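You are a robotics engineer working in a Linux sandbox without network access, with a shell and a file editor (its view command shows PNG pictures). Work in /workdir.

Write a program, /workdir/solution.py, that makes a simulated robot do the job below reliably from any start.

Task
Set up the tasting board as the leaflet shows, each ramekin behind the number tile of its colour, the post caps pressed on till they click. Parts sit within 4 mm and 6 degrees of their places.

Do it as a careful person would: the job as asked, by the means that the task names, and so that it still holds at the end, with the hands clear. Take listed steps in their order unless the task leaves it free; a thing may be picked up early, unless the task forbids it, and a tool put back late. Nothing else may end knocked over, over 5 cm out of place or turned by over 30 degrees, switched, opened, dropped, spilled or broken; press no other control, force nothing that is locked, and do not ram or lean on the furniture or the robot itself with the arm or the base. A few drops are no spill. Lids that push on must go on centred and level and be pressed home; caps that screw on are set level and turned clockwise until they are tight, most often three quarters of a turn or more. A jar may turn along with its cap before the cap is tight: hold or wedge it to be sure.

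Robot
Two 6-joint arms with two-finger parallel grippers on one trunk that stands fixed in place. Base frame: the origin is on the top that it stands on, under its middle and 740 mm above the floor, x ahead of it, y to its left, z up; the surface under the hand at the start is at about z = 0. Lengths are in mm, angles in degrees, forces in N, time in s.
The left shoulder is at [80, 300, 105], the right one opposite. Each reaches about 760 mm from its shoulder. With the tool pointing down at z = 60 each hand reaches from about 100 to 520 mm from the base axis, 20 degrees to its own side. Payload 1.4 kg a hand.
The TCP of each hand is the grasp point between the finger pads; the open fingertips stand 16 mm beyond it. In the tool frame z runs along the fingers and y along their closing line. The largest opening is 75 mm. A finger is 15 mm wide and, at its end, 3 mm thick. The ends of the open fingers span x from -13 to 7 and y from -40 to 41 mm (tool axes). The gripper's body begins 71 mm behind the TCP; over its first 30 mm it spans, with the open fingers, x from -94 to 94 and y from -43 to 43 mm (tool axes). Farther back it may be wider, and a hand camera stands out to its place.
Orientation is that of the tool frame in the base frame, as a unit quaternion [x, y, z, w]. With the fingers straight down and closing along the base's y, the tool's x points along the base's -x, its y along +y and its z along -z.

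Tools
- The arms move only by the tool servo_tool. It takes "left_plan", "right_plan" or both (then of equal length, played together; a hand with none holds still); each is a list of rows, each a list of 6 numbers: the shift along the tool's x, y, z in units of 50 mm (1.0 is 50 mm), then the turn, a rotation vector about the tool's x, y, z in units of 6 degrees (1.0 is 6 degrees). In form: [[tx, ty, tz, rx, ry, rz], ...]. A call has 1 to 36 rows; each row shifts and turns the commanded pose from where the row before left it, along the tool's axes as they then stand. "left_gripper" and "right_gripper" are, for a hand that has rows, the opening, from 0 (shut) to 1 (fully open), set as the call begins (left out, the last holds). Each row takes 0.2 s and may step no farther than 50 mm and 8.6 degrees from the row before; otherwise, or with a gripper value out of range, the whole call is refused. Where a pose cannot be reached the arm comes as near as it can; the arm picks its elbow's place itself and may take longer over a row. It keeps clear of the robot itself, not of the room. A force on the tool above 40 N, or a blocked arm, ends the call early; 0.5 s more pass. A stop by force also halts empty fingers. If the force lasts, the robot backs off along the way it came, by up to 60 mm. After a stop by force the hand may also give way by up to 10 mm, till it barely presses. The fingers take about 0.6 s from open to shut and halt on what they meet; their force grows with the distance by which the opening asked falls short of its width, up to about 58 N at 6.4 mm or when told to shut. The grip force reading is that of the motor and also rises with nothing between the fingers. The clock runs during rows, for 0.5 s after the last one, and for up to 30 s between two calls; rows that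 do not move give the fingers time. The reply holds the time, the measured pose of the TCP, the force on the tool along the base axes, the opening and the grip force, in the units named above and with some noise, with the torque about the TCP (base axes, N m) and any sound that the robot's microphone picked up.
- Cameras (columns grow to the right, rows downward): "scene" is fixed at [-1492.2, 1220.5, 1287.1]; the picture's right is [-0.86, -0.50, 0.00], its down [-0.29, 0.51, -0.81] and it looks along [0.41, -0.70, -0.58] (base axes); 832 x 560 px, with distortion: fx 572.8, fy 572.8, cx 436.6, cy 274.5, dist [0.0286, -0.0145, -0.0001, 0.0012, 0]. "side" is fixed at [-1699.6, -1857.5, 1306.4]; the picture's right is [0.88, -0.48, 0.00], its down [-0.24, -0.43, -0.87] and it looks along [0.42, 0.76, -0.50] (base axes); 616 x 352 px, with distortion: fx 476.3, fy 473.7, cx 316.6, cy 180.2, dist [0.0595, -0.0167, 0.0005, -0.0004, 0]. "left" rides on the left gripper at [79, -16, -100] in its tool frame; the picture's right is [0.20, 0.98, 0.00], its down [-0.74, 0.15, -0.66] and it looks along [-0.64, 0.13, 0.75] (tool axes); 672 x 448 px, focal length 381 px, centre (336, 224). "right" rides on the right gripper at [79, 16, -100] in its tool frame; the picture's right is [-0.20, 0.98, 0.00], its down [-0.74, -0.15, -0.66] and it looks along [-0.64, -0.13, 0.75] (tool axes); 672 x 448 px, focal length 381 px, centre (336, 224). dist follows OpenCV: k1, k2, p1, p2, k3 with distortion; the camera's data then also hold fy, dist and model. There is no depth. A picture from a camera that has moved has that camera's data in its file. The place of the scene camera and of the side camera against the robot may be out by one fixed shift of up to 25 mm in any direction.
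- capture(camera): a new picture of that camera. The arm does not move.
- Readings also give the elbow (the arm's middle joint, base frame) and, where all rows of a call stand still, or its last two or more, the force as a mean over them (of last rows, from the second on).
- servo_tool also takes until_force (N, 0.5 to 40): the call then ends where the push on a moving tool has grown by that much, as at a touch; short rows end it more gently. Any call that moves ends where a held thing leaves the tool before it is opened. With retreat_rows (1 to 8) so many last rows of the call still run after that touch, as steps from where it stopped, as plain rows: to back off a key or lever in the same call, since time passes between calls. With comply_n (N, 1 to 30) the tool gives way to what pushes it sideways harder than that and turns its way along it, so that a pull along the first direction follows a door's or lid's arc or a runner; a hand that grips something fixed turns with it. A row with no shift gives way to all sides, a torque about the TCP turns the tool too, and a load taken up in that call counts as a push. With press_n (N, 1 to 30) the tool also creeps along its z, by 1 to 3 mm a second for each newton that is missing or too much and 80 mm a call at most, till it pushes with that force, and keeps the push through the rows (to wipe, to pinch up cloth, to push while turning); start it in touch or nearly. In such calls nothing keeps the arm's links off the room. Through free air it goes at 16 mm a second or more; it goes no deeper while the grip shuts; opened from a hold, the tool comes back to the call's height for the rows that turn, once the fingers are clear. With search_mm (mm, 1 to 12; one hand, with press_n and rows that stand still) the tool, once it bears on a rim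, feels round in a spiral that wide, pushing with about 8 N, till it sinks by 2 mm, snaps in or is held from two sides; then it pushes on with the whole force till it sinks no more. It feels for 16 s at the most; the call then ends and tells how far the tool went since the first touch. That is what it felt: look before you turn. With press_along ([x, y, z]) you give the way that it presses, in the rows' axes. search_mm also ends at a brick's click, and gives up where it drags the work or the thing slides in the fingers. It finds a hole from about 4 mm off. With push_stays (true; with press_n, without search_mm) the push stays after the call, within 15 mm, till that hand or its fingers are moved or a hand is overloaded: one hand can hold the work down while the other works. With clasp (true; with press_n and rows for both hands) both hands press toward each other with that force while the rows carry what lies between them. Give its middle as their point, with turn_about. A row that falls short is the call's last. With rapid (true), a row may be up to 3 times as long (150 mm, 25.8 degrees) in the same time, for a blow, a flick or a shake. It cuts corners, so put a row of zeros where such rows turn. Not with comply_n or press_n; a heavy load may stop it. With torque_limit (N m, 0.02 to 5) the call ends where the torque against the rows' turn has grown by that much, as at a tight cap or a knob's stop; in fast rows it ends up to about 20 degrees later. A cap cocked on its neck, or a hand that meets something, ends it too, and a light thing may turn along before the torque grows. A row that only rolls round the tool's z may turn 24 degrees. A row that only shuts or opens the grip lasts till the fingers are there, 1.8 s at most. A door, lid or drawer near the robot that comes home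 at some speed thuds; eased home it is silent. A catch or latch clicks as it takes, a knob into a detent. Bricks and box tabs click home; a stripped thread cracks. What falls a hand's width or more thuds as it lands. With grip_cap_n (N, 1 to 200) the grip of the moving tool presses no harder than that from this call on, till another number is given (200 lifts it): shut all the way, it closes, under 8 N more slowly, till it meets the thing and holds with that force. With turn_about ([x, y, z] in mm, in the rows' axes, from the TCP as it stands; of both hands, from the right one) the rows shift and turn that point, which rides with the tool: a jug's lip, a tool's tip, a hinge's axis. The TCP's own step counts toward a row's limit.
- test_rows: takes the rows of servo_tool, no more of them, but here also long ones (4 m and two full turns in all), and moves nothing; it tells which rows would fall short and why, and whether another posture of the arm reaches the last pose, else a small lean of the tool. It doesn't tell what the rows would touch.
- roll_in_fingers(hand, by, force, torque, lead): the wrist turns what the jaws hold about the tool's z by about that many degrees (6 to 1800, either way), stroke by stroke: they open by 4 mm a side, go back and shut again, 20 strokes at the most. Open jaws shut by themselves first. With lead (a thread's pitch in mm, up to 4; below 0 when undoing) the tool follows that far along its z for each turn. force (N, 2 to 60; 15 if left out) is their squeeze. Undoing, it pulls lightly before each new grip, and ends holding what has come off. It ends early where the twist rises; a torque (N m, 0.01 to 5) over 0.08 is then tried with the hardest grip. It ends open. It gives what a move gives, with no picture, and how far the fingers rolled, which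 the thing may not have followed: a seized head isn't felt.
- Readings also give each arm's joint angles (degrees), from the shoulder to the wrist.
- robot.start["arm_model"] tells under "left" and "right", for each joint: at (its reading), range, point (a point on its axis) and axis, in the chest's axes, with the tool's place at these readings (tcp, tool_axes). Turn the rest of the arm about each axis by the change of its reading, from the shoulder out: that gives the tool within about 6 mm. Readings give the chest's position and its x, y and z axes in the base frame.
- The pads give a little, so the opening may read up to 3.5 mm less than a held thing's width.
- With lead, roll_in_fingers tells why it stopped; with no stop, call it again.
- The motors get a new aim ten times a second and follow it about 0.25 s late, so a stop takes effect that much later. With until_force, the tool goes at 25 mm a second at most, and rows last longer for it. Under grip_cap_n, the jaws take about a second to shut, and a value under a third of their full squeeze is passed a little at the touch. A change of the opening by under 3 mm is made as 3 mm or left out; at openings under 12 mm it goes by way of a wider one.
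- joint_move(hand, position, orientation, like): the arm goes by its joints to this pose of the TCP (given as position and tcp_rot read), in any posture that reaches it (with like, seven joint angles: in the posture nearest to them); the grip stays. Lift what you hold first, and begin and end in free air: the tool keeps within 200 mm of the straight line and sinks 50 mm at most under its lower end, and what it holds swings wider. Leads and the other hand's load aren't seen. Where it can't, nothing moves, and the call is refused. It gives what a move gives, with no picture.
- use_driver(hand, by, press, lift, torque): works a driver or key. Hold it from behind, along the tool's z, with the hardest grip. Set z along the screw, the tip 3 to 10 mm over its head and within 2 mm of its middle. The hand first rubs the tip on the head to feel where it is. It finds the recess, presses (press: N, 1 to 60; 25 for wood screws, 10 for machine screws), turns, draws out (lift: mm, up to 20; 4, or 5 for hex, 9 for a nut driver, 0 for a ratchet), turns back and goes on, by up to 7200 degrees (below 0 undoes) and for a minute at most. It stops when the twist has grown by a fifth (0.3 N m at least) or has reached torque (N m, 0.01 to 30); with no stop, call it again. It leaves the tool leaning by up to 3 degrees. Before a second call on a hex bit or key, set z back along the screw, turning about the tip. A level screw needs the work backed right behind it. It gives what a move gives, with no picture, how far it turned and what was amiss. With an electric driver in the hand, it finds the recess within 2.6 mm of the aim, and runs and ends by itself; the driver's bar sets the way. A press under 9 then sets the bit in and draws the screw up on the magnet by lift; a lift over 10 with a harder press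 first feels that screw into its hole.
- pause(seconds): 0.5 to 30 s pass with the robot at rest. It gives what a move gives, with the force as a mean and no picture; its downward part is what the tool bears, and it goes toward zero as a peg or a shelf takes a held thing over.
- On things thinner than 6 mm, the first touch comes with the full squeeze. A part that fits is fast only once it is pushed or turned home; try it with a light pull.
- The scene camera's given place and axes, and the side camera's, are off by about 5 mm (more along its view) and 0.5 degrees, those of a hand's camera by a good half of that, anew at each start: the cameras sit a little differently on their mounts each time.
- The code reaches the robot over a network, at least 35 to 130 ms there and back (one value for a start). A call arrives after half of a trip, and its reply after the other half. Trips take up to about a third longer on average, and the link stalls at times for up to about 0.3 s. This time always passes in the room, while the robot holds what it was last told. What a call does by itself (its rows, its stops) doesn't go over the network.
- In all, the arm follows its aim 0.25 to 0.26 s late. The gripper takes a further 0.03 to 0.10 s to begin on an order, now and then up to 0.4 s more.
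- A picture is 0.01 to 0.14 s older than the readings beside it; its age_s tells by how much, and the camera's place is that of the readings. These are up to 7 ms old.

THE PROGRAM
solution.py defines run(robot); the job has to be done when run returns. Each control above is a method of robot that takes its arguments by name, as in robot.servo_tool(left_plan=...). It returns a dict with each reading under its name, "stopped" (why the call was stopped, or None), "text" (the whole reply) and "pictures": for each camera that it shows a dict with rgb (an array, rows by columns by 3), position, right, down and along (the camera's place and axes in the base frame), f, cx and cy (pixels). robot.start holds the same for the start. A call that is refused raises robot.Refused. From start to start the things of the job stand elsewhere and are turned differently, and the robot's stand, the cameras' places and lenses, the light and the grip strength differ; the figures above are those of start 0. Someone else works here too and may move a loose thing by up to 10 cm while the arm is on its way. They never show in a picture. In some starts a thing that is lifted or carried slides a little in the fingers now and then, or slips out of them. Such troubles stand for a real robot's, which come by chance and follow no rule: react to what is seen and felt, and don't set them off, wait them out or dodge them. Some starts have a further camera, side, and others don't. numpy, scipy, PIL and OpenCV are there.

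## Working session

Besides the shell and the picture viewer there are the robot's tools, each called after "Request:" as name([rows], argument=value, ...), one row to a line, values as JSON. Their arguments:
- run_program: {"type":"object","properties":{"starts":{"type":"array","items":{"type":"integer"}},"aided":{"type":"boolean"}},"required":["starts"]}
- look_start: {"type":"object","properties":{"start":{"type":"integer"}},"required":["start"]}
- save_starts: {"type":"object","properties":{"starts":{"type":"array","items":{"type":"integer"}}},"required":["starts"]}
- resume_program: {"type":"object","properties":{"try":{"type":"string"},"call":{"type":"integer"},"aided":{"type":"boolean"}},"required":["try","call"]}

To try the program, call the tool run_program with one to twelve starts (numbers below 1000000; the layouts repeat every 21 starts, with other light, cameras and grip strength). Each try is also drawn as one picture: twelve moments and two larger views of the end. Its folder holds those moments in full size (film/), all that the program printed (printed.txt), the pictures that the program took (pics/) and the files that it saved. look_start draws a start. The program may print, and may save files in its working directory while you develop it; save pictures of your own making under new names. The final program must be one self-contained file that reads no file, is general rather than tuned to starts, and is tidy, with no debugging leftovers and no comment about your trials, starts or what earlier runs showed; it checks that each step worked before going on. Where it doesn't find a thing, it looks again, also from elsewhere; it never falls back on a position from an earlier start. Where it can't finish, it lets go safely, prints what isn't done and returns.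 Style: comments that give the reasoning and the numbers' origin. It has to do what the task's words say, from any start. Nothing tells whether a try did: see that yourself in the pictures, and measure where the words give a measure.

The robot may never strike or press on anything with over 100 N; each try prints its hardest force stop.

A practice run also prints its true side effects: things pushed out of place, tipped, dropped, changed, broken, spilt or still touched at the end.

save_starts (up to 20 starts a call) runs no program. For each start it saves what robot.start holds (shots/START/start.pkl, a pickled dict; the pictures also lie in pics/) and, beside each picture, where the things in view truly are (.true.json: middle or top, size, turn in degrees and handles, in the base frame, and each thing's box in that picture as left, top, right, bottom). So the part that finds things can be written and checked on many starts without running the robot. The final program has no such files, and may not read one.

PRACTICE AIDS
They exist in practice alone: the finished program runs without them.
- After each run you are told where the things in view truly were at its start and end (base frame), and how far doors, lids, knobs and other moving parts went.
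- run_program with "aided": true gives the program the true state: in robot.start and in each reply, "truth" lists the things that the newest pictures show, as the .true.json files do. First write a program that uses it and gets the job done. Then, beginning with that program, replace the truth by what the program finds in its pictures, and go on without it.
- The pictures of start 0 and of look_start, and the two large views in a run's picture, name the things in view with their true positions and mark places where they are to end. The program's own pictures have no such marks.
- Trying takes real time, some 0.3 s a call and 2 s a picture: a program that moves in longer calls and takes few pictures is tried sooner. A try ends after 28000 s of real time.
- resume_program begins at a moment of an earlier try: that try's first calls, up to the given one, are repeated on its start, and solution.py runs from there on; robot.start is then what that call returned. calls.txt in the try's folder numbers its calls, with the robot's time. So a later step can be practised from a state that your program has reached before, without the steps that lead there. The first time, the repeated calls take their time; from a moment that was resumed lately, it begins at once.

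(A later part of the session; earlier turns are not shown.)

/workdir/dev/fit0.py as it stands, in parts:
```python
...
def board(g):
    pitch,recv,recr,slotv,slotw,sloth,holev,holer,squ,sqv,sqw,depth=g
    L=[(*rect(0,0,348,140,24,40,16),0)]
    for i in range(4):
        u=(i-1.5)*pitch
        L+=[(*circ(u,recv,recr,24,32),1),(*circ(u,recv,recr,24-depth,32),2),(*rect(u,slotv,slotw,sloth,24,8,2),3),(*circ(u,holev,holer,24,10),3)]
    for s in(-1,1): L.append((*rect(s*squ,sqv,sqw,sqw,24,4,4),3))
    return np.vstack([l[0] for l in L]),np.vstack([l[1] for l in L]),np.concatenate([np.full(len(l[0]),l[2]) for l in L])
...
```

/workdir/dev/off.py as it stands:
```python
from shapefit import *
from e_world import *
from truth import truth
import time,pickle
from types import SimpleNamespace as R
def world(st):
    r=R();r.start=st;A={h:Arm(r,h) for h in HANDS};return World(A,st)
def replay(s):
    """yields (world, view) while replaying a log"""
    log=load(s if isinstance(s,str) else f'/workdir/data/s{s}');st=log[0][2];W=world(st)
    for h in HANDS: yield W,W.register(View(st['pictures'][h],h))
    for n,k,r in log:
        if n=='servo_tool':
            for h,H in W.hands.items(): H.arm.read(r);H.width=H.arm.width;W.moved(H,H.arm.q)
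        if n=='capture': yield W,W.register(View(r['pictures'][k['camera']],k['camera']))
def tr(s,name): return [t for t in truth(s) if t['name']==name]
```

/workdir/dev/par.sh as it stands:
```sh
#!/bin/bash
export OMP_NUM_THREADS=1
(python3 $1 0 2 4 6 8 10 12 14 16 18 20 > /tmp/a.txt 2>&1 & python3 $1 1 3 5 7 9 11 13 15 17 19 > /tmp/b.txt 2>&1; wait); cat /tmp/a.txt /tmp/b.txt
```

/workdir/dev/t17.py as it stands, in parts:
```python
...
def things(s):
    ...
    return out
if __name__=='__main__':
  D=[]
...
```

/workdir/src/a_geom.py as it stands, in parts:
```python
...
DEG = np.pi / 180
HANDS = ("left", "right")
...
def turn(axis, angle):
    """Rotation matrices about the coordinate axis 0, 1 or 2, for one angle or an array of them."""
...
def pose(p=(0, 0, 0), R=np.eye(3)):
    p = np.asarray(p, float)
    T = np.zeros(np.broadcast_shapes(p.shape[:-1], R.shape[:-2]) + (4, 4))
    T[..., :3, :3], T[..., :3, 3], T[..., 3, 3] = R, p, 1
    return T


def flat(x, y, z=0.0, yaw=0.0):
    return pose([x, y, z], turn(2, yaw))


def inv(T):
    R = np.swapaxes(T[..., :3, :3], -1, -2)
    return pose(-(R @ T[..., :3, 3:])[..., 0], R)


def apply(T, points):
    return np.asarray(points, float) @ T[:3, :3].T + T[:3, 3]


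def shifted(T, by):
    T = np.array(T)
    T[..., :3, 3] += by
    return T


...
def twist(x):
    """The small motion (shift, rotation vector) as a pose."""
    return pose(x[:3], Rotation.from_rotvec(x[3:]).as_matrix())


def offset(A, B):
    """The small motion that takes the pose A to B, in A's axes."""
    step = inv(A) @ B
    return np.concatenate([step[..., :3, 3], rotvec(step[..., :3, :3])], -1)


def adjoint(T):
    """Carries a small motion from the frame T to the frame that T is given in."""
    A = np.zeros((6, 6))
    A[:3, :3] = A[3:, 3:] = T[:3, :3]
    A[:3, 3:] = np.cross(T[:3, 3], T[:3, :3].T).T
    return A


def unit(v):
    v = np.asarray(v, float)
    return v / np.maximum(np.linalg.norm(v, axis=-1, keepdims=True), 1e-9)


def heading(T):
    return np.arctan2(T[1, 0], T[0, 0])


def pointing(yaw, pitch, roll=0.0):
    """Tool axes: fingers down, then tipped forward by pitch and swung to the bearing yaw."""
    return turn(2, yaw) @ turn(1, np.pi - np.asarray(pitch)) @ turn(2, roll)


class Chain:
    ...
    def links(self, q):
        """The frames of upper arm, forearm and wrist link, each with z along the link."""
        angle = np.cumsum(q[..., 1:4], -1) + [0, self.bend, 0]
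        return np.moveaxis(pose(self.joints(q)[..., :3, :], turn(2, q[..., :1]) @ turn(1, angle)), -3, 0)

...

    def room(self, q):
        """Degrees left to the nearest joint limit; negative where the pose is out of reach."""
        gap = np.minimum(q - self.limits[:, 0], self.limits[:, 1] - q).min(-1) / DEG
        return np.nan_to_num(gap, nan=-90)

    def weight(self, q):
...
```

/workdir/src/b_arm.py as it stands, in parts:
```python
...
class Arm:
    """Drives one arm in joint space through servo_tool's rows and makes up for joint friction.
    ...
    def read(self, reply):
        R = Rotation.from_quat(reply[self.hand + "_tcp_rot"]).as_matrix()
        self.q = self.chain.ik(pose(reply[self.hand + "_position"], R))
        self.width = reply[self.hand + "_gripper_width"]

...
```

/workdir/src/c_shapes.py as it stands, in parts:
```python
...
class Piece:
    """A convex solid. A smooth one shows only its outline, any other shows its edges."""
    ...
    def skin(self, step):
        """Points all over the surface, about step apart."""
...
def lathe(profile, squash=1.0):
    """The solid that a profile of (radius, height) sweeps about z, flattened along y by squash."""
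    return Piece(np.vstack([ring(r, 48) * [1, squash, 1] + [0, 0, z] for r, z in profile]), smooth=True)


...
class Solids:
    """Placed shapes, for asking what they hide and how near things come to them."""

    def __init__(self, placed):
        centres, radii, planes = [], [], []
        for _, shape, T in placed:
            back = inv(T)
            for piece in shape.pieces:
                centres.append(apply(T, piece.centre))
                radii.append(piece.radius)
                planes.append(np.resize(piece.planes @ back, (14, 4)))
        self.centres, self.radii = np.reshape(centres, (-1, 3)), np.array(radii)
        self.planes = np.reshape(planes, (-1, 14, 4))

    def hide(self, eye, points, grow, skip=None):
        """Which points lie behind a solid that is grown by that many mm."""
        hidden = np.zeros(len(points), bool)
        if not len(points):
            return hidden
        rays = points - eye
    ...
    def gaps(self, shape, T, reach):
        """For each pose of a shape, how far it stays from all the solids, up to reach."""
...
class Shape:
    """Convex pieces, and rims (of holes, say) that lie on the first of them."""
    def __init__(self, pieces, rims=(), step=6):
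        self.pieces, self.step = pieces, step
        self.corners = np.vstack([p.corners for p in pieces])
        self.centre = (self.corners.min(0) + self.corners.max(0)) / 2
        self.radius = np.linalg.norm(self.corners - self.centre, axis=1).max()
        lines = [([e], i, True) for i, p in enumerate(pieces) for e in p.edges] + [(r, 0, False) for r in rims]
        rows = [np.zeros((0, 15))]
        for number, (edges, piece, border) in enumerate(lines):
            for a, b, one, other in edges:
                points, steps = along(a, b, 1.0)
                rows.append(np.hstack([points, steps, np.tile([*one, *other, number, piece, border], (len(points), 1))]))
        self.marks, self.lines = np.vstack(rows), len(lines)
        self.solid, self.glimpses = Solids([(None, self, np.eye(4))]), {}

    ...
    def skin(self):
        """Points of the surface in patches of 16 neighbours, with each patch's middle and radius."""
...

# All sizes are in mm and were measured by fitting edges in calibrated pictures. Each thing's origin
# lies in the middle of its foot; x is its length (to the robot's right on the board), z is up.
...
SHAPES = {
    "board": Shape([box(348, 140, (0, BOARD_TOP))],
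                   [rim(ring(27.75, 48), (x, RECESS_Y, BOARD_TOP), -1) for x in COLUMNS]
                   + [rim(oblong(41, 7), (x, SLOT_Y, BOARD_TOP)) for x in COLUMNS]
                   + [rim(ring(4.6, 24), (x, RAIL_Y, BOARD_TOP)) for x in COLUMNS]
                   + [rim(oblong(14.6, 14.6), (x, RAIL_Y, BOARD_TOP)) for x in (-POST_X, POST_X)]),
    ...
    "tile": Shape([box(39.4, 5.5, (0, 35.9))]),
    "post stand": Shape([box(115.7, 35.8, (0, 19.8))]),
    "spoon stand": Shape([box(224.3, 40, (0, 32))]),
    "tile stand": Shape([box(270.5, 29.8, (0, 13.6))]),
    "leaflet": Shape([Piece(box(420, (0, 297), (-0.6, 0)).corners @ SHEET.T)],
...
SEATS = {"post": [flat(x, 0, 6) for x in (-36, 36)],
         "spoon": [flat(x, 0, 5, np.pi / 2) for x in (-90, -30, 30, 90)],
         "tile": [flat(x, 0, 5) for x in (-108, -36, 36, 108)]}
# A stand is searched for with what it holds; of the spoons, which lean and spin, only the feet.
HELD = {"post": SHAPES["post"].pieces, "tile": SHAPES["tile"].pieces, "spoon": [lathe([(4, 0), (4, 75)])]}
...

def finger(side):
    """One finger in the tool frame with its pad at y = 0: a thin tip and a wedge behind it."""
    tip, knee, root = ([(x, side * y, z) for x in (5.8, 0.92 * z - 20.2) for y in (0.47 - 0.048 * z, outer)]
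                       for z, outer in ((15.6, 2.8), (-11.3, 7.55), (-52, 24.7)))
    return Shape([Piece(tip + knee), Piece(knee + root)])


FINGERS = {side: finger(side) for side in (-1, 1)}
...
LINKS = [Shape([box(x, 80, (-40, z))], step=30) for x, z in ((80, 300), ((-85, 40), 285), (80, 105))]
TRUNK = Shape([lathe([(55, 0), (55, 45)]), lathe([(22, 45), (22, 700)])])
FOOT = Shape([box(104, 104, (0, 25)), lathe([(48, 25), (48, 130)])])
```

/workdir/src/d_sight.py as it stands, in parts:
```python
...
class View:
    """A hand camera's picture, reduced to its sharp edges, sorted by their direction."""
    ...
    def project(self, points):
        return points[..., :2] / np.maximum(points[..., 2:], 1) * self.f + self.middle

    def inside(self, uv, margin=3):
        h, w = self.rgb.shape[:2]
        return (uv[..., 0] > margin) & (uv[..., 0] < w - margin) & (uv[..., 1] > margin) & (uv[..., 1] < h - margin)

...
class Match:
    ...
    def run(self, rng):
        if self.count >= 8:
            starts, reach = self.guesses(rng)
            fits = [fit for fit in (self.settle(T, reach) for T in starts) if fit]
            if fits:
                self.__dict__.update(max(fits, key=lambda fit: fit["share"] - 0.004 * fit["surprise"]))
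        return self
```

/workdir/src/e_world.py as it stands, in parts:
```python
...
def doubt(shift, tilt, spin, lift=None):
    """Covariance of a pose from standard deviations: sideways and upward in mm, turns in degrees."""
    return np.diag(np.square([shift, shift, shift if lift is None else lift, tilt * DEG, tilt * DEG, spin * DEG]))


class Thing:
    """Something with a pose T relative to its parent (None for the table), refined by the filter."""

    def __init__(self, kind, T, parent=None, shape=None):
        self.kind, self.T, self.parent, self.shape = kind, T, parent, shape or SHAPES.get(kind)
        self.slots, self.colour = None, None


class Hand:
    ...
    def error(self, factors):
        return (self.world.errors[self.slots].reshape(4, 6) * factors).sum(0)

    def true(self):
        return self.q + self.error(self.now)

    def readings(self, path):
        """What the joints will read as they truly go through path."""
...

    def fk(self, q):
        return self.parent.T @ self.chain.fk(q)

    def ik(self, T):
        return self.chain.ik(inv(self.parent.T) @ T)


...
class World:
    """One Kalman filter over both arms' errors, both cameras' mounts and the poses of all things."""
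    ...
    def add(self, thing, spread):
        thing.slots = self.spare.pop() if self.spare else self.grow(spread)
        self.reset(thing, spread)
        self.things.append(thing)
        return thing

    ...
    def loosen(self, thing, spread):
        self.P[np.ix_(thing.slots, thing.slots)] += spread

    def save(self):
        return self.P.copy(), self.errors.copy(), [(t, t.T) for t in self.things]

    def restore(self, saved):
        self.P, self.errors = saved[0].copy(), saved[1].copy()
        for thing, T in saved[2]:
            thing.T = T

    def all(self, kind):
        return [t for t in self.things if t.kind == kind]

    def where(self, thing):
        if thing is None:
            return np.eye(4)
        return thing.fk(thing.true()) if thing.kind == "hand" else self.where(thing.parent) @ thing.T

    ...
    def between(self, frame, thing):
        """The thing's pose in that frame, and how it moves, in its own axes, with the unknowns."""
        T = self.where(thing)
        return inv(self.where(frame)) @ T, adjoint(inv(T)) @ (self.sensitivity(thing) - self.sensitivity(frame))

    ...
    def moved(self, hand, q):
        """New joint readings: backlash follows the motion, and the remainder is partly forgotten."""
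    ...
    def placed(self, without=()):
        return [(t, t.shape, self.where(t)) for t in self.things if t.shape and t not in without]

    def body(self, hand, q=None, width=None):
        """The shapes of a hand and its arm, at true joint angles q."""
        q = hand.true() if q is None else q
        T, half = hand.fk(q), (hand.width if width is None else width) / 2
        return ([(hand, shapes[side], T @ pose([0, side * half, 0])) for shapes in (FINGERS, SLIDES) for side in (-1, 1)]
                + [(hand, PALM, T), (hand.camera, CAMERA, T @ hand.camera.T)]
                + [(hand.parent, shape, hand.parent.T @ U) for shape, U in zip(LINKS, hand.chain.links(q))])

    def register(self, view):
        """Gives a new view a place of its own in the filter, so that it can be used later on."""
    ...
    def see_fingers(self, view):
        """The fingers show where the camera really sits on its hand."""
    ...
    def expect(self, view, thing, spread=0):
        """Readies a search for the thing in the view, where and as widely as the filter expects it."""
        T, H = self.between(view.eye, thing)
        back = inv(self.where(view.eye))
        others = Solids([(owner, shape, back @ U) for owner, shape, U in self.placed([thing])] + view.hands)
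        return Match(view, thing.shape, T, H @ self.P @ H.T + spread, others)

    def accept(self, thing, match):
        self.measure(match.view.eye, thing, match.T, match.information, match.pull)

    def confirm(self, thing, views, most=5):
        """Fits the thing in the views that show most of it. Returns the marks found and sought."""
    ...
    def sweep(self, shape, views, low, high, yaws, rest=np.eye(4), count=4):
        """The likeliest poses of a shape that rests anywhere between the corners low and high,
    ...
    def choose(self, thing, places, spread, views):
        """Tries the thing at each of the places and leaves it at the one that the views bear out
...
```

```bash
cd /workdir/src; python3 - <<'E'
s=open('c_shapes.py').read()
s=s.replace("self.pieces, self.step = pieces, step","self.pieces, self.rims, self.step = pieces, rims, step")
a=s.index('# A stand is searched for');b=s.index('def finger(side)')
s=s[:a]+'''STEM = Shape([lathe([(4, 0), (4, 75)])])  # as much of a spoon as looks the same however it is spun


'''+s[b:]
s=s.replace('''    def __init__(self, placed):
        centres, radii, planes = [], [], []
        for _, shape, T in placed:
            back = inv(T)
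            for piece in shape.pieces:
                centres.append(apply(T, piece.centre))
                radii.append(piece.radius)
                planes.append(np.resize(piece.planes @ back, (14, 4)))
        self.centres, self.radii = np.reshape(centres, (-1, 3)), np.array(radii)
        self.planes = np.reshape(planes, (-1, 14, 4))
''','''    def __init__(self, placed):
        centres, radii, planes = [], [], []
        for _, shape, T in placed:
            back = inv(T)
            for piece in shape.pieces:
                centres.append(apply(T, piece.centre))
                radii.append(piece.radius)
                planes.append(np.resize(piece.planes @ back, (14, 4)))
        self.centres, self.radii = np.reshape(centres, (-1, 3)), np.array(radii)
        self.planes = np.reshape(planes, (-1, 14, 4))

    def bar(self, solids, grow=0):
        """Adds solids, given by their planes, that are in the way but hide nothing."""
        for planes in solids:
            self.planes = np.vstack([self.planes, [np.resize(planes, (14, 4)) - [0, 0, 0, grow]]])
''')
open('c_shapes.py','w').write(s)

s=open('e_world.py').read()
s=s.replace('''    def __init__(self, kind, T, parent=None, shape=None):
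        self.kind, self.T, self.parent, self.shape = kind, T, parent, shape or SHAPES.get(kind)
        self.slots, self.colour = None, None
''','''    def __init__(self, kind, T, parent=None):
        self.kind, self.T, self.parent, self.shape = kind, T, parent, SHAPES.get(kind)
        self.slots, self.colour, self.lost = None, None, False

    def line(self):
        """The thing itself and all that it rests on or hangs from."""
        return [self] + (self.parent.line() if isinstance(self.parent, Thing) else [])
''')
s=s.replace('''    def fk(self, q):
        return self.parent.T''','''    def room(self, q):
        return self.chain.room(q - self.error(self.now))

    def fk(self, q):
        return self.parent.T''')
s=s.replace('''        return [(t, t.shape, self.where(t)) for t in self.things if t.shape and t not in without]
''','''        return [(t, t.shape, self.where(t)) for t in self.things
                if t.shape and t not in without and not any(u.lost for u in t.line())]

    def load(self, hand):
        return next((t for t in self.things if t.shape and t.parent is hand), None)

    def other(self, hand):
        return next(h for h in self.hands.values() if h is not hand)
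''')
s=s.replace('''        """The shapes of a hand and its arm, at true joint angles q."""''','''        """The shapes of a hand and its arm, at true joint angles q; the upper arm comes last."""''')
s=s.replace("zip(LINKS, hand.chain.links(q))])","zip(LINKS, hand.chain.links(q))][::-1])")
open('e_world.py','w').write(s)
E
cat > f_plan.py <<'E'
from e_world import *
from scipy.sparse.csgraph import shortest_path


# ---------------------------------------------------------------- planning

def raised(T, by):
    return shifted(T, np.multiply.outer(by, [0, 0, 1.0]))


class Space:
    """The room that one arm has among the things, the robot's own body and the other arm."""

    LEVER = np.array([500, 500, 400, 260, 190, 100])  # about how far a radian of each joint moves the hand

    def __init__(self, world, hand, without=(), other=True, fence=True):
        self.world, self.hand, self.load = world, hand, world.load(hand)
        placed = world.placed([self.load, *without])
        feet = [(None, FOOT, h.parent.T @ pose(h.chain.base)) for h in world.hands.values()]
        self.solids = Solids(placed + feet + [(None, TRUNK, np.eye(4))])
        self.solids.bar([[0, 0, 1, 0]])
        if other:  # the robot would swerve by itself if its arms came much nearer
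            self.solids.bar(Solids(world.body(world.other(hand))).planes, 18)
        if fence:  # away from the job's things, the neighbours' may stand; their jars are 75 mm tall
            self.solids.bar([[[-x, -y, 0, 45 - d], [0, 0, 1, -90]] for x, y, d in self.outline(placed + feet)])

    @staticmethod
    def outline(placed):
        """The lines round the piece of table that these things take up."""
        return ConvexHull(np.vstack([apply(T, shape.corners)[:, :2] for _, shape, T in placed])).equations

    def clearance(self, Q, width=None, reach=20):
        """Millimetres to spare in each posture. The fingers may come 3 mm nearer than the rest."""
        parts = self.world.body(self.hand, Q, width)[:-1]
        if self.load and width is None:
            parts.append((self.load, self.load.shape, self.hand.fk(Q) @ self.load.T))
        spare = [3 * (shape not in FINGERS.values()) for _, shape, _ in parts]
        return np.min([self.solids.gaps(shape, T, reach + 3) - s for (_, shape, T), s in zip(parts, spare)], 0)

    def route(self, goal, height=0):
        """Postures to pass on the way to the goal, keeping 14 mm from everything except near the
        two ends, and by preference above that height. None if there is no way."""
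        hand, rng = self.hand, self.world.rng
        ends = np.array([hand.true(), goal])
        tools, tight = hand.fk(ends), self.clearance(ends)

        def open_way(Q, margin):
            far = np.abs((Q[:, None] - ends) * self.LEVER).max(2)
            return self.clearance(Q, reach=margin) >= np.minimum(margin, (tight - 1 + 0.2 * far).min(1))

        nodes, verdicts = ends, {}
        for margin, count, scatter in ((14, 50, 1), (14, 150, 2), (8, 200, 2), (4, 300, 3)):
            more = [hand.ik(raised(tools, z)) for z in (15, 35, 70, 120)] + [ends - [0, a * DEG, 0, 0, 0, 0] for a in (5, 10, 20)]
            share = rng.uniform(-0.2, 1.2, (count, 1)).clip(0, 1)
            noise = rng.standard_normal((count, 6)) * [3, 6, 8, 8, 4, 4] * scatter - [0, 10, 0, 0, 0, 0]
            more = np.vstack(more + [ends[0] + share * (ends[1] - ends[0]) + noise * DEG])
            more = more[hand.room(more) > 4]
            nodes = np.vstack([nodes, more[open_way(more, margin) & (hand.fk(more)[:, 2, 2] < -0.3)]])
            at = hand.fk(nodes)[:, :3, 3]
            low = (height - np.minimum.outer(at[:, 2], at[:, 2])).clip(0, None)
            cost = (30 + np.linalg.norm((nodes[:, None] - nodes) * self.LEVER, axis=2)
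                    + low / 30 * np.linalg.norm(at[:, None, :2] - at[:, :2], axis=2))
            verdicts = {edge: True for edge, good in verdicts.items() if good}
            for _ in range(70):
                back, path = shortest_path(cost, "D", indices=1, return_predecessors=True)[1], [0]
                while path[-1] > 1 or len(path) == 1:
                    path.append(back[path[-1]])
                if path[-1] < 0:
                    break
                for i, j in zip(path, path[1:]):
                    if (i, j) not in verdicts:
                        steps = int(np.linalg.norm((nodes[i] - nodes[j]) * self.LEVER) / 8) + 2
                        verdicts[i, j] = open_way(np.linspace(nodes[i], nodes[j], steps), margin).all()
                    if not verdicts[i, j]:
                        cost[i, j] = cost[j, i] = 0
                        break
                else:
                    return nodes[path[1:]]
        return None

    def vantages(self, target, near, far, count=1500):
        """Random free postures in which the camera has the target in the part of its picture that
        the fingers leave open, and the camera's pose in each."""
        hand, rng = self.hand, self.world.rng
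        bearing = np.arctan2(*(target - hand.chain.base)[1::-1]) + rng.uniform(-1.6, 1.6, count)
        R = pointing(bearing, rng.uniform(-20, 55, count) * DEG, rng.normal(0, 0.25, count))
        ray = unit(rng.uniform([-0.6, -0.4, 1], [0.6, 0.2, 1], (count, 3))) * rng.uniform(near, far, (count, 1))
        fingers = Solids([(None, shape, inv(self.world.where(hand.camera)) @ T) for _, shape, T in self.world.body(hand)[:5]])
        keep = ~fingers.hide(np.zeros(3), ray, 9)
        Q = hand.ik(pose(target - (R @ apply(hand.camera.T, ray)[..., None])[..., 0], R)[keep])
        Q = Q[hand.room(Q) > 5]
        Q = Q[self.clearance(Q) > 14]
        return Q, hand.fk(Q) @ hand.camera.T


class Grips:
    """The ways to hold one kind of part: the fingers close level across the width, on the point
    at that height, with the tool tipped forward by more or less."""

    def __init__(self, width, height, bearing, turns, pitches, shifts=(0,), spare=7):
        self.width, self.opening, self.turns = width, width + 2 * spare, turns
        self.spins = pose(R=turn(2, np.arange(turns or 24) * 2 * np.pi / (turns or 24)))  # no turns: it is round
        # The pads' last 16 mm do the holding, so the point lies 8 mm beyond the TCP.
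        self.tools = np.array([pose([x, 0, height], pointing(bearing * DEG, p * DEG)) @ pose([0, 0, -8])
                               for x in shifts for p in pitches])
        # A slight pitch shows the camera most; a grip off the middle lets a long part droop.
        self.costs = np.array([0.04 * abs(p - 12) + 0.015 * abs(x) for x in shifts for p in pitches])


# The fingertips reach up to 9.6 mm below the point that they hold, which sets the heights.
GRIPS = {"ramekin": Grips(52.7, 22, 0, 0, range(0, 56, 6), spare=8),
         "post": Grips(20, 42, 0, 4, range(0, 56, 6)),
         "rail": Grips(24, 11.5, 0, 2, range(0, 37, 6), range(-100, 101, 25)),
         "cap": Grips(20.6, 11.8, 0, 0, range(0, 46, 5)),
         "spoon": Grips(24, 114, 90, 2, range(0, 61, 5)),
         "tile": Grips(40, 26, 90, 1, range(0, 46, 5))}


def backed(tool, top):
    """Where the fingertips have come off a part with that top, going up and back."""
    way = [0, 0, 1] - tool[..., :3, 2]
    return shifted(tool, way / way[..., 2:] * np.maximum(top + 28 - tool[..., 2, 3:], 20))


def stances(space, part, T, rise, tools=None):
    """For each grip, how awkward it is to hold the part at the pose T, to lift it by rise and to
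    come and go with open fingers, and the tool's pose for it; the cost is inf where it can't be done."""
    grips, hand = GRIPS[part.kind], space.hand
    tools = T @ grips.spins[:, None] @ (grips.tools if tools is None else tools)
    away = backed(tools, apply(T, part.shape.corners)[:, 2].max())
    Q = hand.ik(np.array([tools, (tools + away) / 2, away, raised(tools, rise / 2), raised(tools, rise)]))
    room, gap = hand.room(Q).min(0), np.zeros(tools.shape[:2])
    able = room > 5
    gap[able] = space.clearance(Q[:, able].reshape(-1, 6), grips.opening, 8).reshape(5, -1).min(0)
    # An unbent wrist keeps its joints apart in what they do, and the hand out of the way.
    cost = 0.1 * (14 - room).clip(0, None) + 0.3 * (8 - gap).clip(0, None) + 0.3 * np.abs(Q[0, ..., 5]) + np.abs(Q[0, ..., 4] - np.pi / 2)
    cost = np.where(able & (gap > 1), cost, np.inf)
    return cost.min(0), tools[cost.argmin(0), np.arange(cost.shape[1])]
E
cat > g_scout.py <<'E'
from f_plan import *
from scipy.optimize import linear_sum_assignment


# ---------------------------------------------------------------- moving about and looking

class Trouble(Exception):
    """A step did not go as planned."""


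class Scout:
    """Moves the arms through free air and keeps the world's picture up to date."""

    # Where things are looked for: as far as the arms reach over the table.
    REGION = np.array([[80, -550], [750, 580]])
    # The share of its outline that a thing must show to count as found; small round ones fit more easily.
    SURE = {"board": 0.6, "ramekin": 0.62, "cap": 0.85, "rail": 0.8, "tile stand": 0.77}

    def __init__(self, robot):
        self.robot = robot
        self.world = World({name: Arm(robot, name) for name in HANDS}, robot.start)
        self.hands = list(self.world.hands.values())
        self.views = []

    def play(self, hand, action, *args, **more):
        """Runs one of the arm's actions and takes in the new readings."""
        getattr(hand.arm, action)(*args, **more)
        hand.width = hand.arm.width
        self.world.moved(hand, hand.arm.q)
        if hand.arm.stopped and hand.arm.stopped != "out of reach":
            raise Trouble(f"the {hand.name} arm stopped: {hand.arm.stopped}")

    def move(self, hand, path, **more):
        """Takes the true joint angles through path."""
        if not (hand.room(np.array(path)) > 0).all():
            raise Trouble(f"the {hand.name} arm can't reach")
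        self.play(hand, "follow", hand.readings(path), **more)

    def slide(self, hand, tool, **more):
        """Takes the tool to that pose along a straight line."""
        start = self.world.where(hand)
        step = offset(start, tool)
        count = int(np.linalg.norm(step[:3]) / 15) + 1
        self.move(hand, [hand.ik(start @ twist(step * (k + 1) / count)) for k in range(count)], **more)

    def travel(self, hand, goal, height=0, also=()):
        """Goes round whatever is in the way. The other arm makes room if it has to, also for
        the further postures in also."""
        world, other = self.world, self.world.other(hand)
        wanted = np.array([goal, *also])
        if not (hand.room(wanted) > 0).all():
            raise Trouble(f"the {hand.name} arm can't reach")
        crowded = Space(world, hand).clearance(wanted) < Space(world, hand, other=False).clearance(wanted).clip(None, 10)
        path = None if crowded.any() else Space(world, hand).route(goal, height)
        if path is None and not world.load(other):
            alone = Space(world, hand, other=False).route(goal, height)
            if alone is not None:
                self.make_room(other, np.vstack([np.linspace(a, b, 4) for a, b in zip([hand.true(), *alone], alone)] + [wanted]))
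                path = Space(world, hand).route(goal, height)
        if path is None:
            raise Trouble(f"the {hand.name} arm finds no way")
        self.move(hand, np.repeat(path, 2, 0)[:-1])  # a short rest at each corner, so that it isn't cut

    def make_room(self, hand, postures=()):
        """Draws an arm back over its own foot, clear of the other arm in all those postures."""
        world = self.world
        space, side = Space(world, hand), np.sign(hand.chain.base[1])
        for q in postures:
            space.solids.bar(Solids(world.body(world.other(hand), q)).planes, 25)
        Q = np.array([hand.ik(pose(hand.chain.base + turn(2, side * a * DEG) @ [r, 0, z], pointing(side * a * DEG, 18 * DEG)))
                      for a in (0, -20, 15, -40, 30, 50) for r in (240, 195) for z in (190, 160)])
        for q in Q[(hand.room(Q) > 4) & (space.clearance(Q) > 10)][:3]:
            path = Space(world, hand).route(q, 150)
            if path is not None:
                return self.move(hand, np.repeat(path, 2, 0)[:-1])
        raise Trouble(f"the {hand.name} arm can't make room")

    def snap(self, hand):
        return self.world.register(View(self.robot.capture(camera=hand.name)["pictures"][hand.name], hand.name))

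    def look(self, hand):
        """Takes a picture and fits all that it shows, large things first, as they tell where the
        camera is. Returns each thing's match."""
        world, view = self.world, self.snap(hand)
        for old in self.views[:-2]:
            old.cache.clear()
        self.views = self.views[-19:] + [view]
        back = inv(world.where(view.eye))
        near = []
        for thing, shape, T in world.placed():
            centre = apply(back @ T, shape.centre)
            if -shape.radius < centre[2] < 420 + shape.radius and np.hypot(*centre[:2]) < centre[2] + 1.5 * shape.radius:
                near.append((world.expect(view, thing).votes.sum() * (0.1 if thing.line()[-1].parent else 1), thing))
        return {thing: self.track(view, thing) for size, thing in sorted(near, key=lambda item: -item[0]) if size > 1}

    def slack(self, thing):
        """How far a thing may have gone unnoticed: slid in the fingers, shaken in its seat or nudged."""
        if isinstance(thing.parent, Hand):
            return adjoint(inv(thing.T)) @ np.diag(np.square([3, 0.2, 3, 0.01, 0.1, 0.01])) @ adjoint(inv(thing.T)).T
        spin = thing.kind not in ("ramekin", "cap")
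        return doubt(0.8, 2, 3 * spin, 0.8) if thing.parent else doubt(4, 0.05, 2 * spin, 0.05)

    def track(self, view, thing):
        """Fits a thing where it is expected, or else near there."""
        world = self.world
        world.loosen(thing, 1e-4 * self.slack(thing))  # nothing is ever known for good
        match = world.expect(view, thing).run(world.rng)
        if match.sought > 12 and (match.share < 0.7 or match.surprise > 12):
            wide = world.expect(view, thing, self.slack(thing)).run(world.rng)
            better = wide.found > match.found + 0.12 * wide.sought + 3 or match.surprise > 20
            if better and wide.share > 0.62 and wide.surprise < 20 and wide.found > 25:
                world.loosen(thing, self.slack(thing))
                match = wide
        match.good = match.share > 0.5 and match.found > 10 and match.surprise < 25
        if match.good:
            world.accept(thing, match)
        return match

    def peer(self, target, worth, near, far, hands):
        """Looks at the target from the posture that is worth most. worth(camera, visible) rates a
        camera pose, where visible(points) tells which of them it would show."""
        world, choices = self.world, []
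        for hand in hands:
            Q, cameras = Space(world, hand).vantages(target, near, far)
            solids = Solids(world.placed() + world.body(world.other(hand)))
            own = Solids([(None, shape, inv(world.where(hand.camera)) @ T) for _, shape, T in world.body(hand)[:5]])
            for q, camera in zip(Q[:80], cameras):
                def visible(points):
                    X = apply(inv(camera), points)
                    seen = self.views[-1].inside(self.views[-1].project(X), 20) & (X[:, 2] > 60)
                    seen[seen] = ~(own.hide(np.zeros(3), X[seen], 4) | solids.hide(camera[:3, 3], points[seen], -0.7))
                    return seen
                way = np.linalg.norm((q - hand.true()) * Space.LEVER)
                choices.append((worth(camera, visible) * (1 - way / 8000), hand, q))
        for value, hand, q in sorted(choices, key=lambda choice: -choice[0])[:3]:
            path = Space(world, hand).route(q, 150) if value > 0 else None
            if path is not None:
                self.move(hand, np.repeat(path, 2, 0)[:-1])
                return self.look(hand)
        return None

    def idle(self):
        return [hand for hand in self.hands if not self.world.load(hand)]

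    def unseen(self, points, views):
        """Which of the points none of the views shows from near enough."""
        solids, left = Solids(self.world.placed()), np.ones(len(points), bool)
        for view in views:
            camera = self.world.where(view.eye)
            X = apply(inv(camera), points)
            left &= ~(view.inside(view.project(X), 25) & (X[:, 2] > 60) & (X[:, 2] < 420)
                      & ~Solids(view.hands).hide(np.zeros(3), X, 6) & ~solids.hide(camera[:3, 3], points, 0))
        return left

    def locate(self, thing, views, region, yaws):
        """Searches the views for a thing that stands on the table, along with what it holds."""
        world, own = self.world, thing.shape
        thing.lost = True
        held = [Piece(apply(world.between(thing, t)[0], p.corners), p.smooth) for t in world.things if thing in t.line()[1:]
                for p in (STEM if t.kind == "spoon" else t.shape).pieces]
        thing.shape = Shape(own.pieces + held, own.rims) if held else own
        before, spin = world.save(), yaws[1] > yaws[0]
        places = [T for T, _ in world.sweep(thing.shape, views, *region, yaws)]
        found, sought = world.choose(thing, places, doubt(4, 0.05, 2 * spin, 0.1), views) if places else (0, 0)
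        thing.shape, guess = own, thing.T
        thing.lost = found < max(25, self.SURE.get(thing.kind, 0.7) * sought)
        if thing.lost:
            world.restore(before)
        return guess, found / max(sought, 25)

    def find(self, thing, views, region, yaws):
        """Locates a thing, and looks from elsewhere for as long as it isn't sure of it."""
        grid = np.stack(np.meshgrid(*[np.arange(a, b, 25) for a, b in region.T], [10]), -1).reshape(-1, 3)
        grid = grid[(Solids(self.world.placed([thing])).gap(grid) > 0).all(0)]
        views = list(views)
        for attempt in range(8):
            guess, share = self.locate(thing, views, region, yaws) if views else (None, 0)
            if not thing.lost:
                return views
            points = grid[self.unseen(grid, views)]
            if share > 0.5 and (attempt % 2 == 0 or not len(points)):
                points = apply(guess, thing.shape.skin[1][:, :3]) + [0, 0, 2]
            elif not len(points):
                points = grid
            target = points[np.linalg.norm(points - self.world.rng.choice(points), axis=1) < 130].mean(0)
            if self.peer(target, lambda camera, visible: visible(points) @ (1 / np.linalg.norm(points - camera[:3, 3], axis=1).clip(250, None) ** 2),
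                         200, 380, self.idle()) is not None:
                views.append(self.views[-1])
        raise Trouble(f"the {thing.kind} can't be found")

    def survey(self):
        """Looks the table over from high up and finds all the things of the job."""
        world, views = self.world, []
        for hand in self.hands:
            world.see_fingers(world.register(View(self.robot.start["pictures"][hand.name], hand.name)))
        for hand in self.hands:  # straight up above all that is on the table; that high, the tool has to tip
            T = world.where(hand)
            out = turn(2, np.arctan2(*(T[:3, 3] - hand.chain.base)[1::-1]))
            self.slide(hand, pose([*T[:2, 3], 165], out @ turn(1, -8 * DEG) @ out.T @ T[:3, :3]))
            self.move(hand, [hand.ik(pose(hand.chain.base + [240, 0, 195], pointing(0, 15 * DEG)))])
            self.play(hand, "grip", 3)
        for hand in self.hands:
            side = np.sign(hand.chain.base[1])
            for x, y, z, yaw, pitch in SURVEY:
                self.move(hand, [hand.chain.ik(pose([x, side * y, z], pointing(side * yaw * DEG, pitch * DEG))) + hand.error(hand.now)])
                views.append(self.snap(hand))
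            world.see_fingers(views[-3])
        self.views = views[:]
        self.take_stock(views)

    def take_stock(self, views):
        world = self.world
        # The board ties the two arms together. Until it has, each arm's views are searched apart.
        facing = np.radians([-135, -45])  # its slots are towards the robot
        self.board = world.add(Thing("board", np.eye(4)), doubt(25, 0.05, 4, 0.1))
        self.board.lost = True
        places = [T for name in HANDS for T, _ in world.sweep(self.board.shape, [v for v in views if v.hand == name],
                                                              (200, -300), (650, 300), facing, count=2)]
        found, sought = world.choose(self.board, places, doubt(25, 0.05, 4, 0.1), views)
        self.board.lost = False
        if found < 0.55 * sought:
            raise Trouble("the board can't be found")
        world.confirm(self.board, views, len(views))
        behind = apply(self.board.T, [0, 100, 0])[:2] + [[-60, -110], [60, 110]]
        leaflet = world.add(Thing("leaflet", self.board.T @ pose([0, 100, 0])), doubt(10, 0.05, 3, 0.1))
        self.locate(leaflet, views, behind, heading(self.board.T) + np.radians([-15, 15]))
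        leaflet.lost = False
        for kind in ("rail", "tile stand", "post stand", "spoon stand") + ("ramekin",) * 4 + ("cap",) * 2:
            thing = world.add(Thing(kind, np.eye(4)), doubt(4, 0.05, 2, 0.1))
            for seat in SEATS.get(kind.removesuffix(" stand"), []) * kind.endswith(" stand"):
                world.add(Thing(kind.split()[0], seat, thing), doubt(0.4, 3 if kind == "spoon stand" else 0.7, 1.5, 0.2))
            views = self.find(thing, views, self.REGION, np.radians([0, 0] if kind in ("ramekin", "cap") else [-180, 0]))
        for spoon in world.all("spoon"):
            world.choose(spoon, [spoon.T @ flat(0, 0, 0, a * DEG) for a in (0, 45, 90, -45)], doubt(0.4, 3, 15, 0.2), views)
        for kind in ("ramekin", "tile"):
            self.tell_colours(world.all(kind), views)

    def tint(self, thing, views):
        """The middle hue, in degrees, of the strongly coloured pixels that show the thing."""
        world, pixels = self.world, []
        for view in views:
            back = inv(world.where(view.eye))
            X = apply(back @ world.where(thing), thing.shape.skin[0].transpose(0, 2, 1).reshape(-1, 4)[:, :3])
            others = Solids([(owner, shape, back @ T) for owner, shape, T in world.placed([thing])] + view.hands)
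            X = X[view.inside(view.project(X)) & (X[:, 2] > 30)]
            u, v = view.project(X[~others.hide(np.zeros(3), X, 2)]).round().astype(int).T
            pixels += list(view.rgb[v, u])
        hsv = cv2.cvtColor(np.array([pixels + [(0, 0, 0)]], np.float32) / 255, cv2.COLOR_RGB2HSV)[0]
        hues = hsv[hsv[:, 1] >= np.percentile(hsv[:, 1], 60), 0] * DEG
        return hues[np.cos(hues[:, None] - hues).clip(0.8, None).sum(0).argmax()] / DEG

    def tell_colours(self, things, views):
        """Gives each of four things the column of its colour."""
        hues = np.array([self.tint(thing, views) for thing in things])
        for k, column in zip(*linear_sum_assignment(-np.cos((hues[:, None] - HUES) * DEG))):
            things[k].colour = column


# The left tool's place, bearing and pitch for a first look at the table; the right one mirrors them.
SURVEY = ((300, 200, 200, -35, 22), (300, 120, 190, -5, 15), (230, 130, 170, -75, 5),
          (205, 260, 170, -15, 10), (250, 380, 180, 30, 12), (290, 310, 200, 0, 22))
# The leaflet has red with tile 1 on the left, then yellow with 2, green with 3 and blue with 4.
HUES = np.array([0, 48, 130, 225])
E
cd ../dev; cat > t25.py <<'E'
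from off import *
from g_scout import *
from t17 import things
class Off(Scout):
    def __init__(s,n):
        s.views=[]
        for i,(W,v) in enumerate(replay(n)):
            if i<2 or i in(5,11): W.see_fingers(v)
            if i>1: s.views.append(v)
        s.world=W;s.hands=list(W.hands.values());s.msg=''
    def peer(s,*a): s.msg+=' PEER';return None
    def locate(s,t,*a):
        r=super().locate(t,*a);s.msg+=' %s%.2f'%(t.kind[:2],r[1])
        if t.lost and r[1]>.5: s.msg+='!';t.T=r[0];t.lost=False
        return r
    def tint(s,t,v):
        h=super().tint(t,v);s.msg+=' %d'%h;return h
if __name__=='__main__':
  for s in map(int,sys.argv[1:]):
    t=time.time();S=Off(s);S.take_stock(S.views[:]);W=S.world
    print(s,S.msg,'spins',[int(heading(t.T)/DEG) for t in W.all('spoon')],[t.colour for t in W.all('tile')],'%.0fs'%(time.time()-t),flush=True)
    for v in S.views: v.cache={}
    pickle.dump((W,S.views,S.board),open(f'/workdir/data/w{s}.pkl','wb'))
E
time ./par.sh t25.py
```

```text
0  le0.64! ra0.96 ti0.86 po0.86 sp0.89 ra0.82 ra0.77 ra0.76 ra0.86 ca1.00 ca1.00 39 6 90 239 90 6 234 35 spins [89, 91, 89, 89] [np.int64(2), np.int64(0), np.int64(3), np.int64(1)] 34s
2  le0.75 ra0.96 ti0.90 po0.89 sp0.87 ra0.83 ra0.81 ra0.77 ra0.76 ca0.99 ca1.00 245 34 8 72 74 7 229 34 spins [90, 88, 87, 84] [np.int64(2), np.int64(0), np.int64(3), np.int64(1)] 30s
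4  le0.76 ra0.91 ti0.88 po0.83 sp0.79 ra0.75 ra0.78 ra0.74 ra0.85 ca1.00 ca1.00 9 69 35 243 61 7 230 34 spins [84, 92, 91, 103] [np.int64(2), np.int64(0), np.int64(3), np.int64(1)] 32s
6  le0.73 ra0.93 ti0.86 po0.89 sp0.79 ra0.76 ra0.78 ra0.81 ra0.62! ca1.00 ca1.00 37 241 74 9 69 7 230 36 spins [88, 89, 89, 91] [np.int64(2), np.int64(0), np.int64(3), np.int64(1)] 30s
8  le0.75 ra0.94 ti0.88 po0.88 sp0.75 ra0.84 ra0.78 ra0.79 ra0.81 ca1.00 ca1.00 243 9 73 37 63 8 234 35 spins [153, 88, 87, 85] [np.int64(2), np.int64(0), np.int64(3), np.int64(1)] 30s
10  le0.64! ra0.92 ti0.88 po0.86 sp0.74 ra0.84 ra0.77 ra0.72 ra0.66 ca1.00 ca1.00 242 81 38 9 72 7 230 36 spins [89, 90, 92, 92] [np.int64(2), np.int64(0), np.int64(3), np.int64(1)] 29s
12  le0.72 ra0.86 ti0.78 po0.82 sp0.71 ra0.83 ra0.75 ra0.71 ra0.69 ca0.99 ca0.96 246 63 36 9 46 7 233 35 spins [89, 91, 97, 93] [np.int64(2), np.int64(0), np.int64(3), np.int64(1)] 30s
14  le0.66! ra0.88 ti0.85 po0.90 sp0.86 ra0.85 ra0.72 ra0.76 ra0.67 ca0.98 ca1.00 252 7 67 35 52 7 240 31 spins [88, 91, 89, 97] [np.int64(2), np.int64(0), np.int64(3), np.int64(1)] 30s
16  le0.77 ra0.91 ti0.86 po0.86 sp0.84 ra0.77 ra0.82 ra0.85 ra0.84 ca1.00 ca1.00 8 77 245 36 77 7 232 34 spins [89, 91, 155, 88] [np.int64(2), np.int64(0), np.int64(3), np.int64(1)] 32s
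18  le0.75 ra0.96 ti0.87 po0.89 sp0.84 ra0.76 ra0.92 ra0.78 ra0.77 ca1.00 ca1.00 37 246 6 80 57 5 232 35 spins [90, 88, 90, 89] [np.int64(2), np.int64(0), np.int64(3), np.int64(1)] 32s
20  le0.68! ra0.97 ti0.90 po0.89 sp0.76 ra0.76 ra0.88 ra0.77 ra0.75 ca1.00 ca1.00 38 243 85 7 73 6 229 38 spins [90, 89, 88, 88] [np.int64(2), np.int64(0), np.int64(3), np.int64(1)] 35s
1  le0.74 ra0.93 ti0.88 po0.91 sp0.78 ra0.82 ra0.78 ra0.76 ra0.77 ca1.00 ca1.00 245 35 69 8 73 6 235 34 spins [99, 94, 91, 94] [np.int64(2), np.int64(0), np.int64(3), np.int64(1)] 33s
3  le0.75 ra0.65! ti0.87 po0.84 sp0.73 ra0.84 ra0.75 ra0.68 ra0.66 ca1.00 ca1.00 238 8 37 81 86 7 230 37 spins [90, 91, 89, 91] [np.int64(2), np.int64(0), np.int64(3), np.int64(1)] 31s
5  le0.73 ra0.94 ti0.84 po0.87 sp0.58! ra0.87 ra0.78 ra0.71 ra0.72 ca1.00 ca1.00 252 57 8 33 54 7 235 33 spins [90, 89, 90, 96] [np.int64(2), np.int64(0), np.int64(3), np.int64(1)] 30s
7  le0.71 ra0.93 ti0.89 po0.88 sp0.87 ra0.77 ra0.76 ra0.83 ra0.66 ca1.00 ca1.00 66 10 247 35 53 5 233 36 spins [83, 92, 90, 89] [np.int64(2), np.int64(0), np.int64(3), np.int64(1)] 30s
9  le0.64! ra0.79! ti0.80 po0.81 sp0.86 ra0.76 ra0.70 ra0.76 ra0.65 ca0.95 ca1.00 65 9 254 33 48 6 234 34 spins [103, 89, 88, 85] [np.int64(2), np.int64(0), np.int64(3), np.int64(1)] 31s
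11  le0.58! ra0.95 ti0.88 po0.86 sp0.71 ra0.80 ra0.76 ra0.86 ra0.77 ca1.00 ca1.00 69 8 249 34 69 6 237 36 spins [89, 95, 87, 90] [np.int64(2), np.int64(0), np.int64(3), np.int64(1)] 28s
13  le0.68! ra0.83 ti0.80 po0.80 sp0.51! ra0.77 ra0.74 ra0.87 ra0.77 ca0.98 ca1.00 11 69 249 36 52 8 235 36 spins [93, 87, 155, 88] [np.int64(2), np.int64(0), np.int64(3), np.int64(1)] 31s
15  le0.71 ra0.98 ti0.93 po0.88 sp0.87 ra0.80 ra0.77 ra0.79 ra0.83 ca1.00 ca1.00 245 8 67 35 70 6 229 34 spins [90, 89, 89, 86] [np.int64(2), np.int64(0), np.int64(3), np.int64(1)] 32s
17  le0.73 ra0.94 ti0.86 po0.80 sp0.68! ra0.74 ra0.81 ra0.69 ra0.67 ca1.00 ca1.00 36 241 6 78 74 5 233 36 spins [92, 91, 90, 87] [np.int64(2), np.int64(0), np.int64(3), np.int64(1)] 34s
19  le0.73 ra0.96 ti0.87 po0.86 sp0.88 ra0.83 ra0.78 ra0.87 ra0.79 ca1.00 ca1.00 84 38 240 7 76 6 228 36 spins [90, 91, 90, 87] [np.int64(2), np.int64(0), np.int64(3), np.int64(1)] 33s
real	5m46.419s
user	10m21.465s
sys	0m11.110s
```

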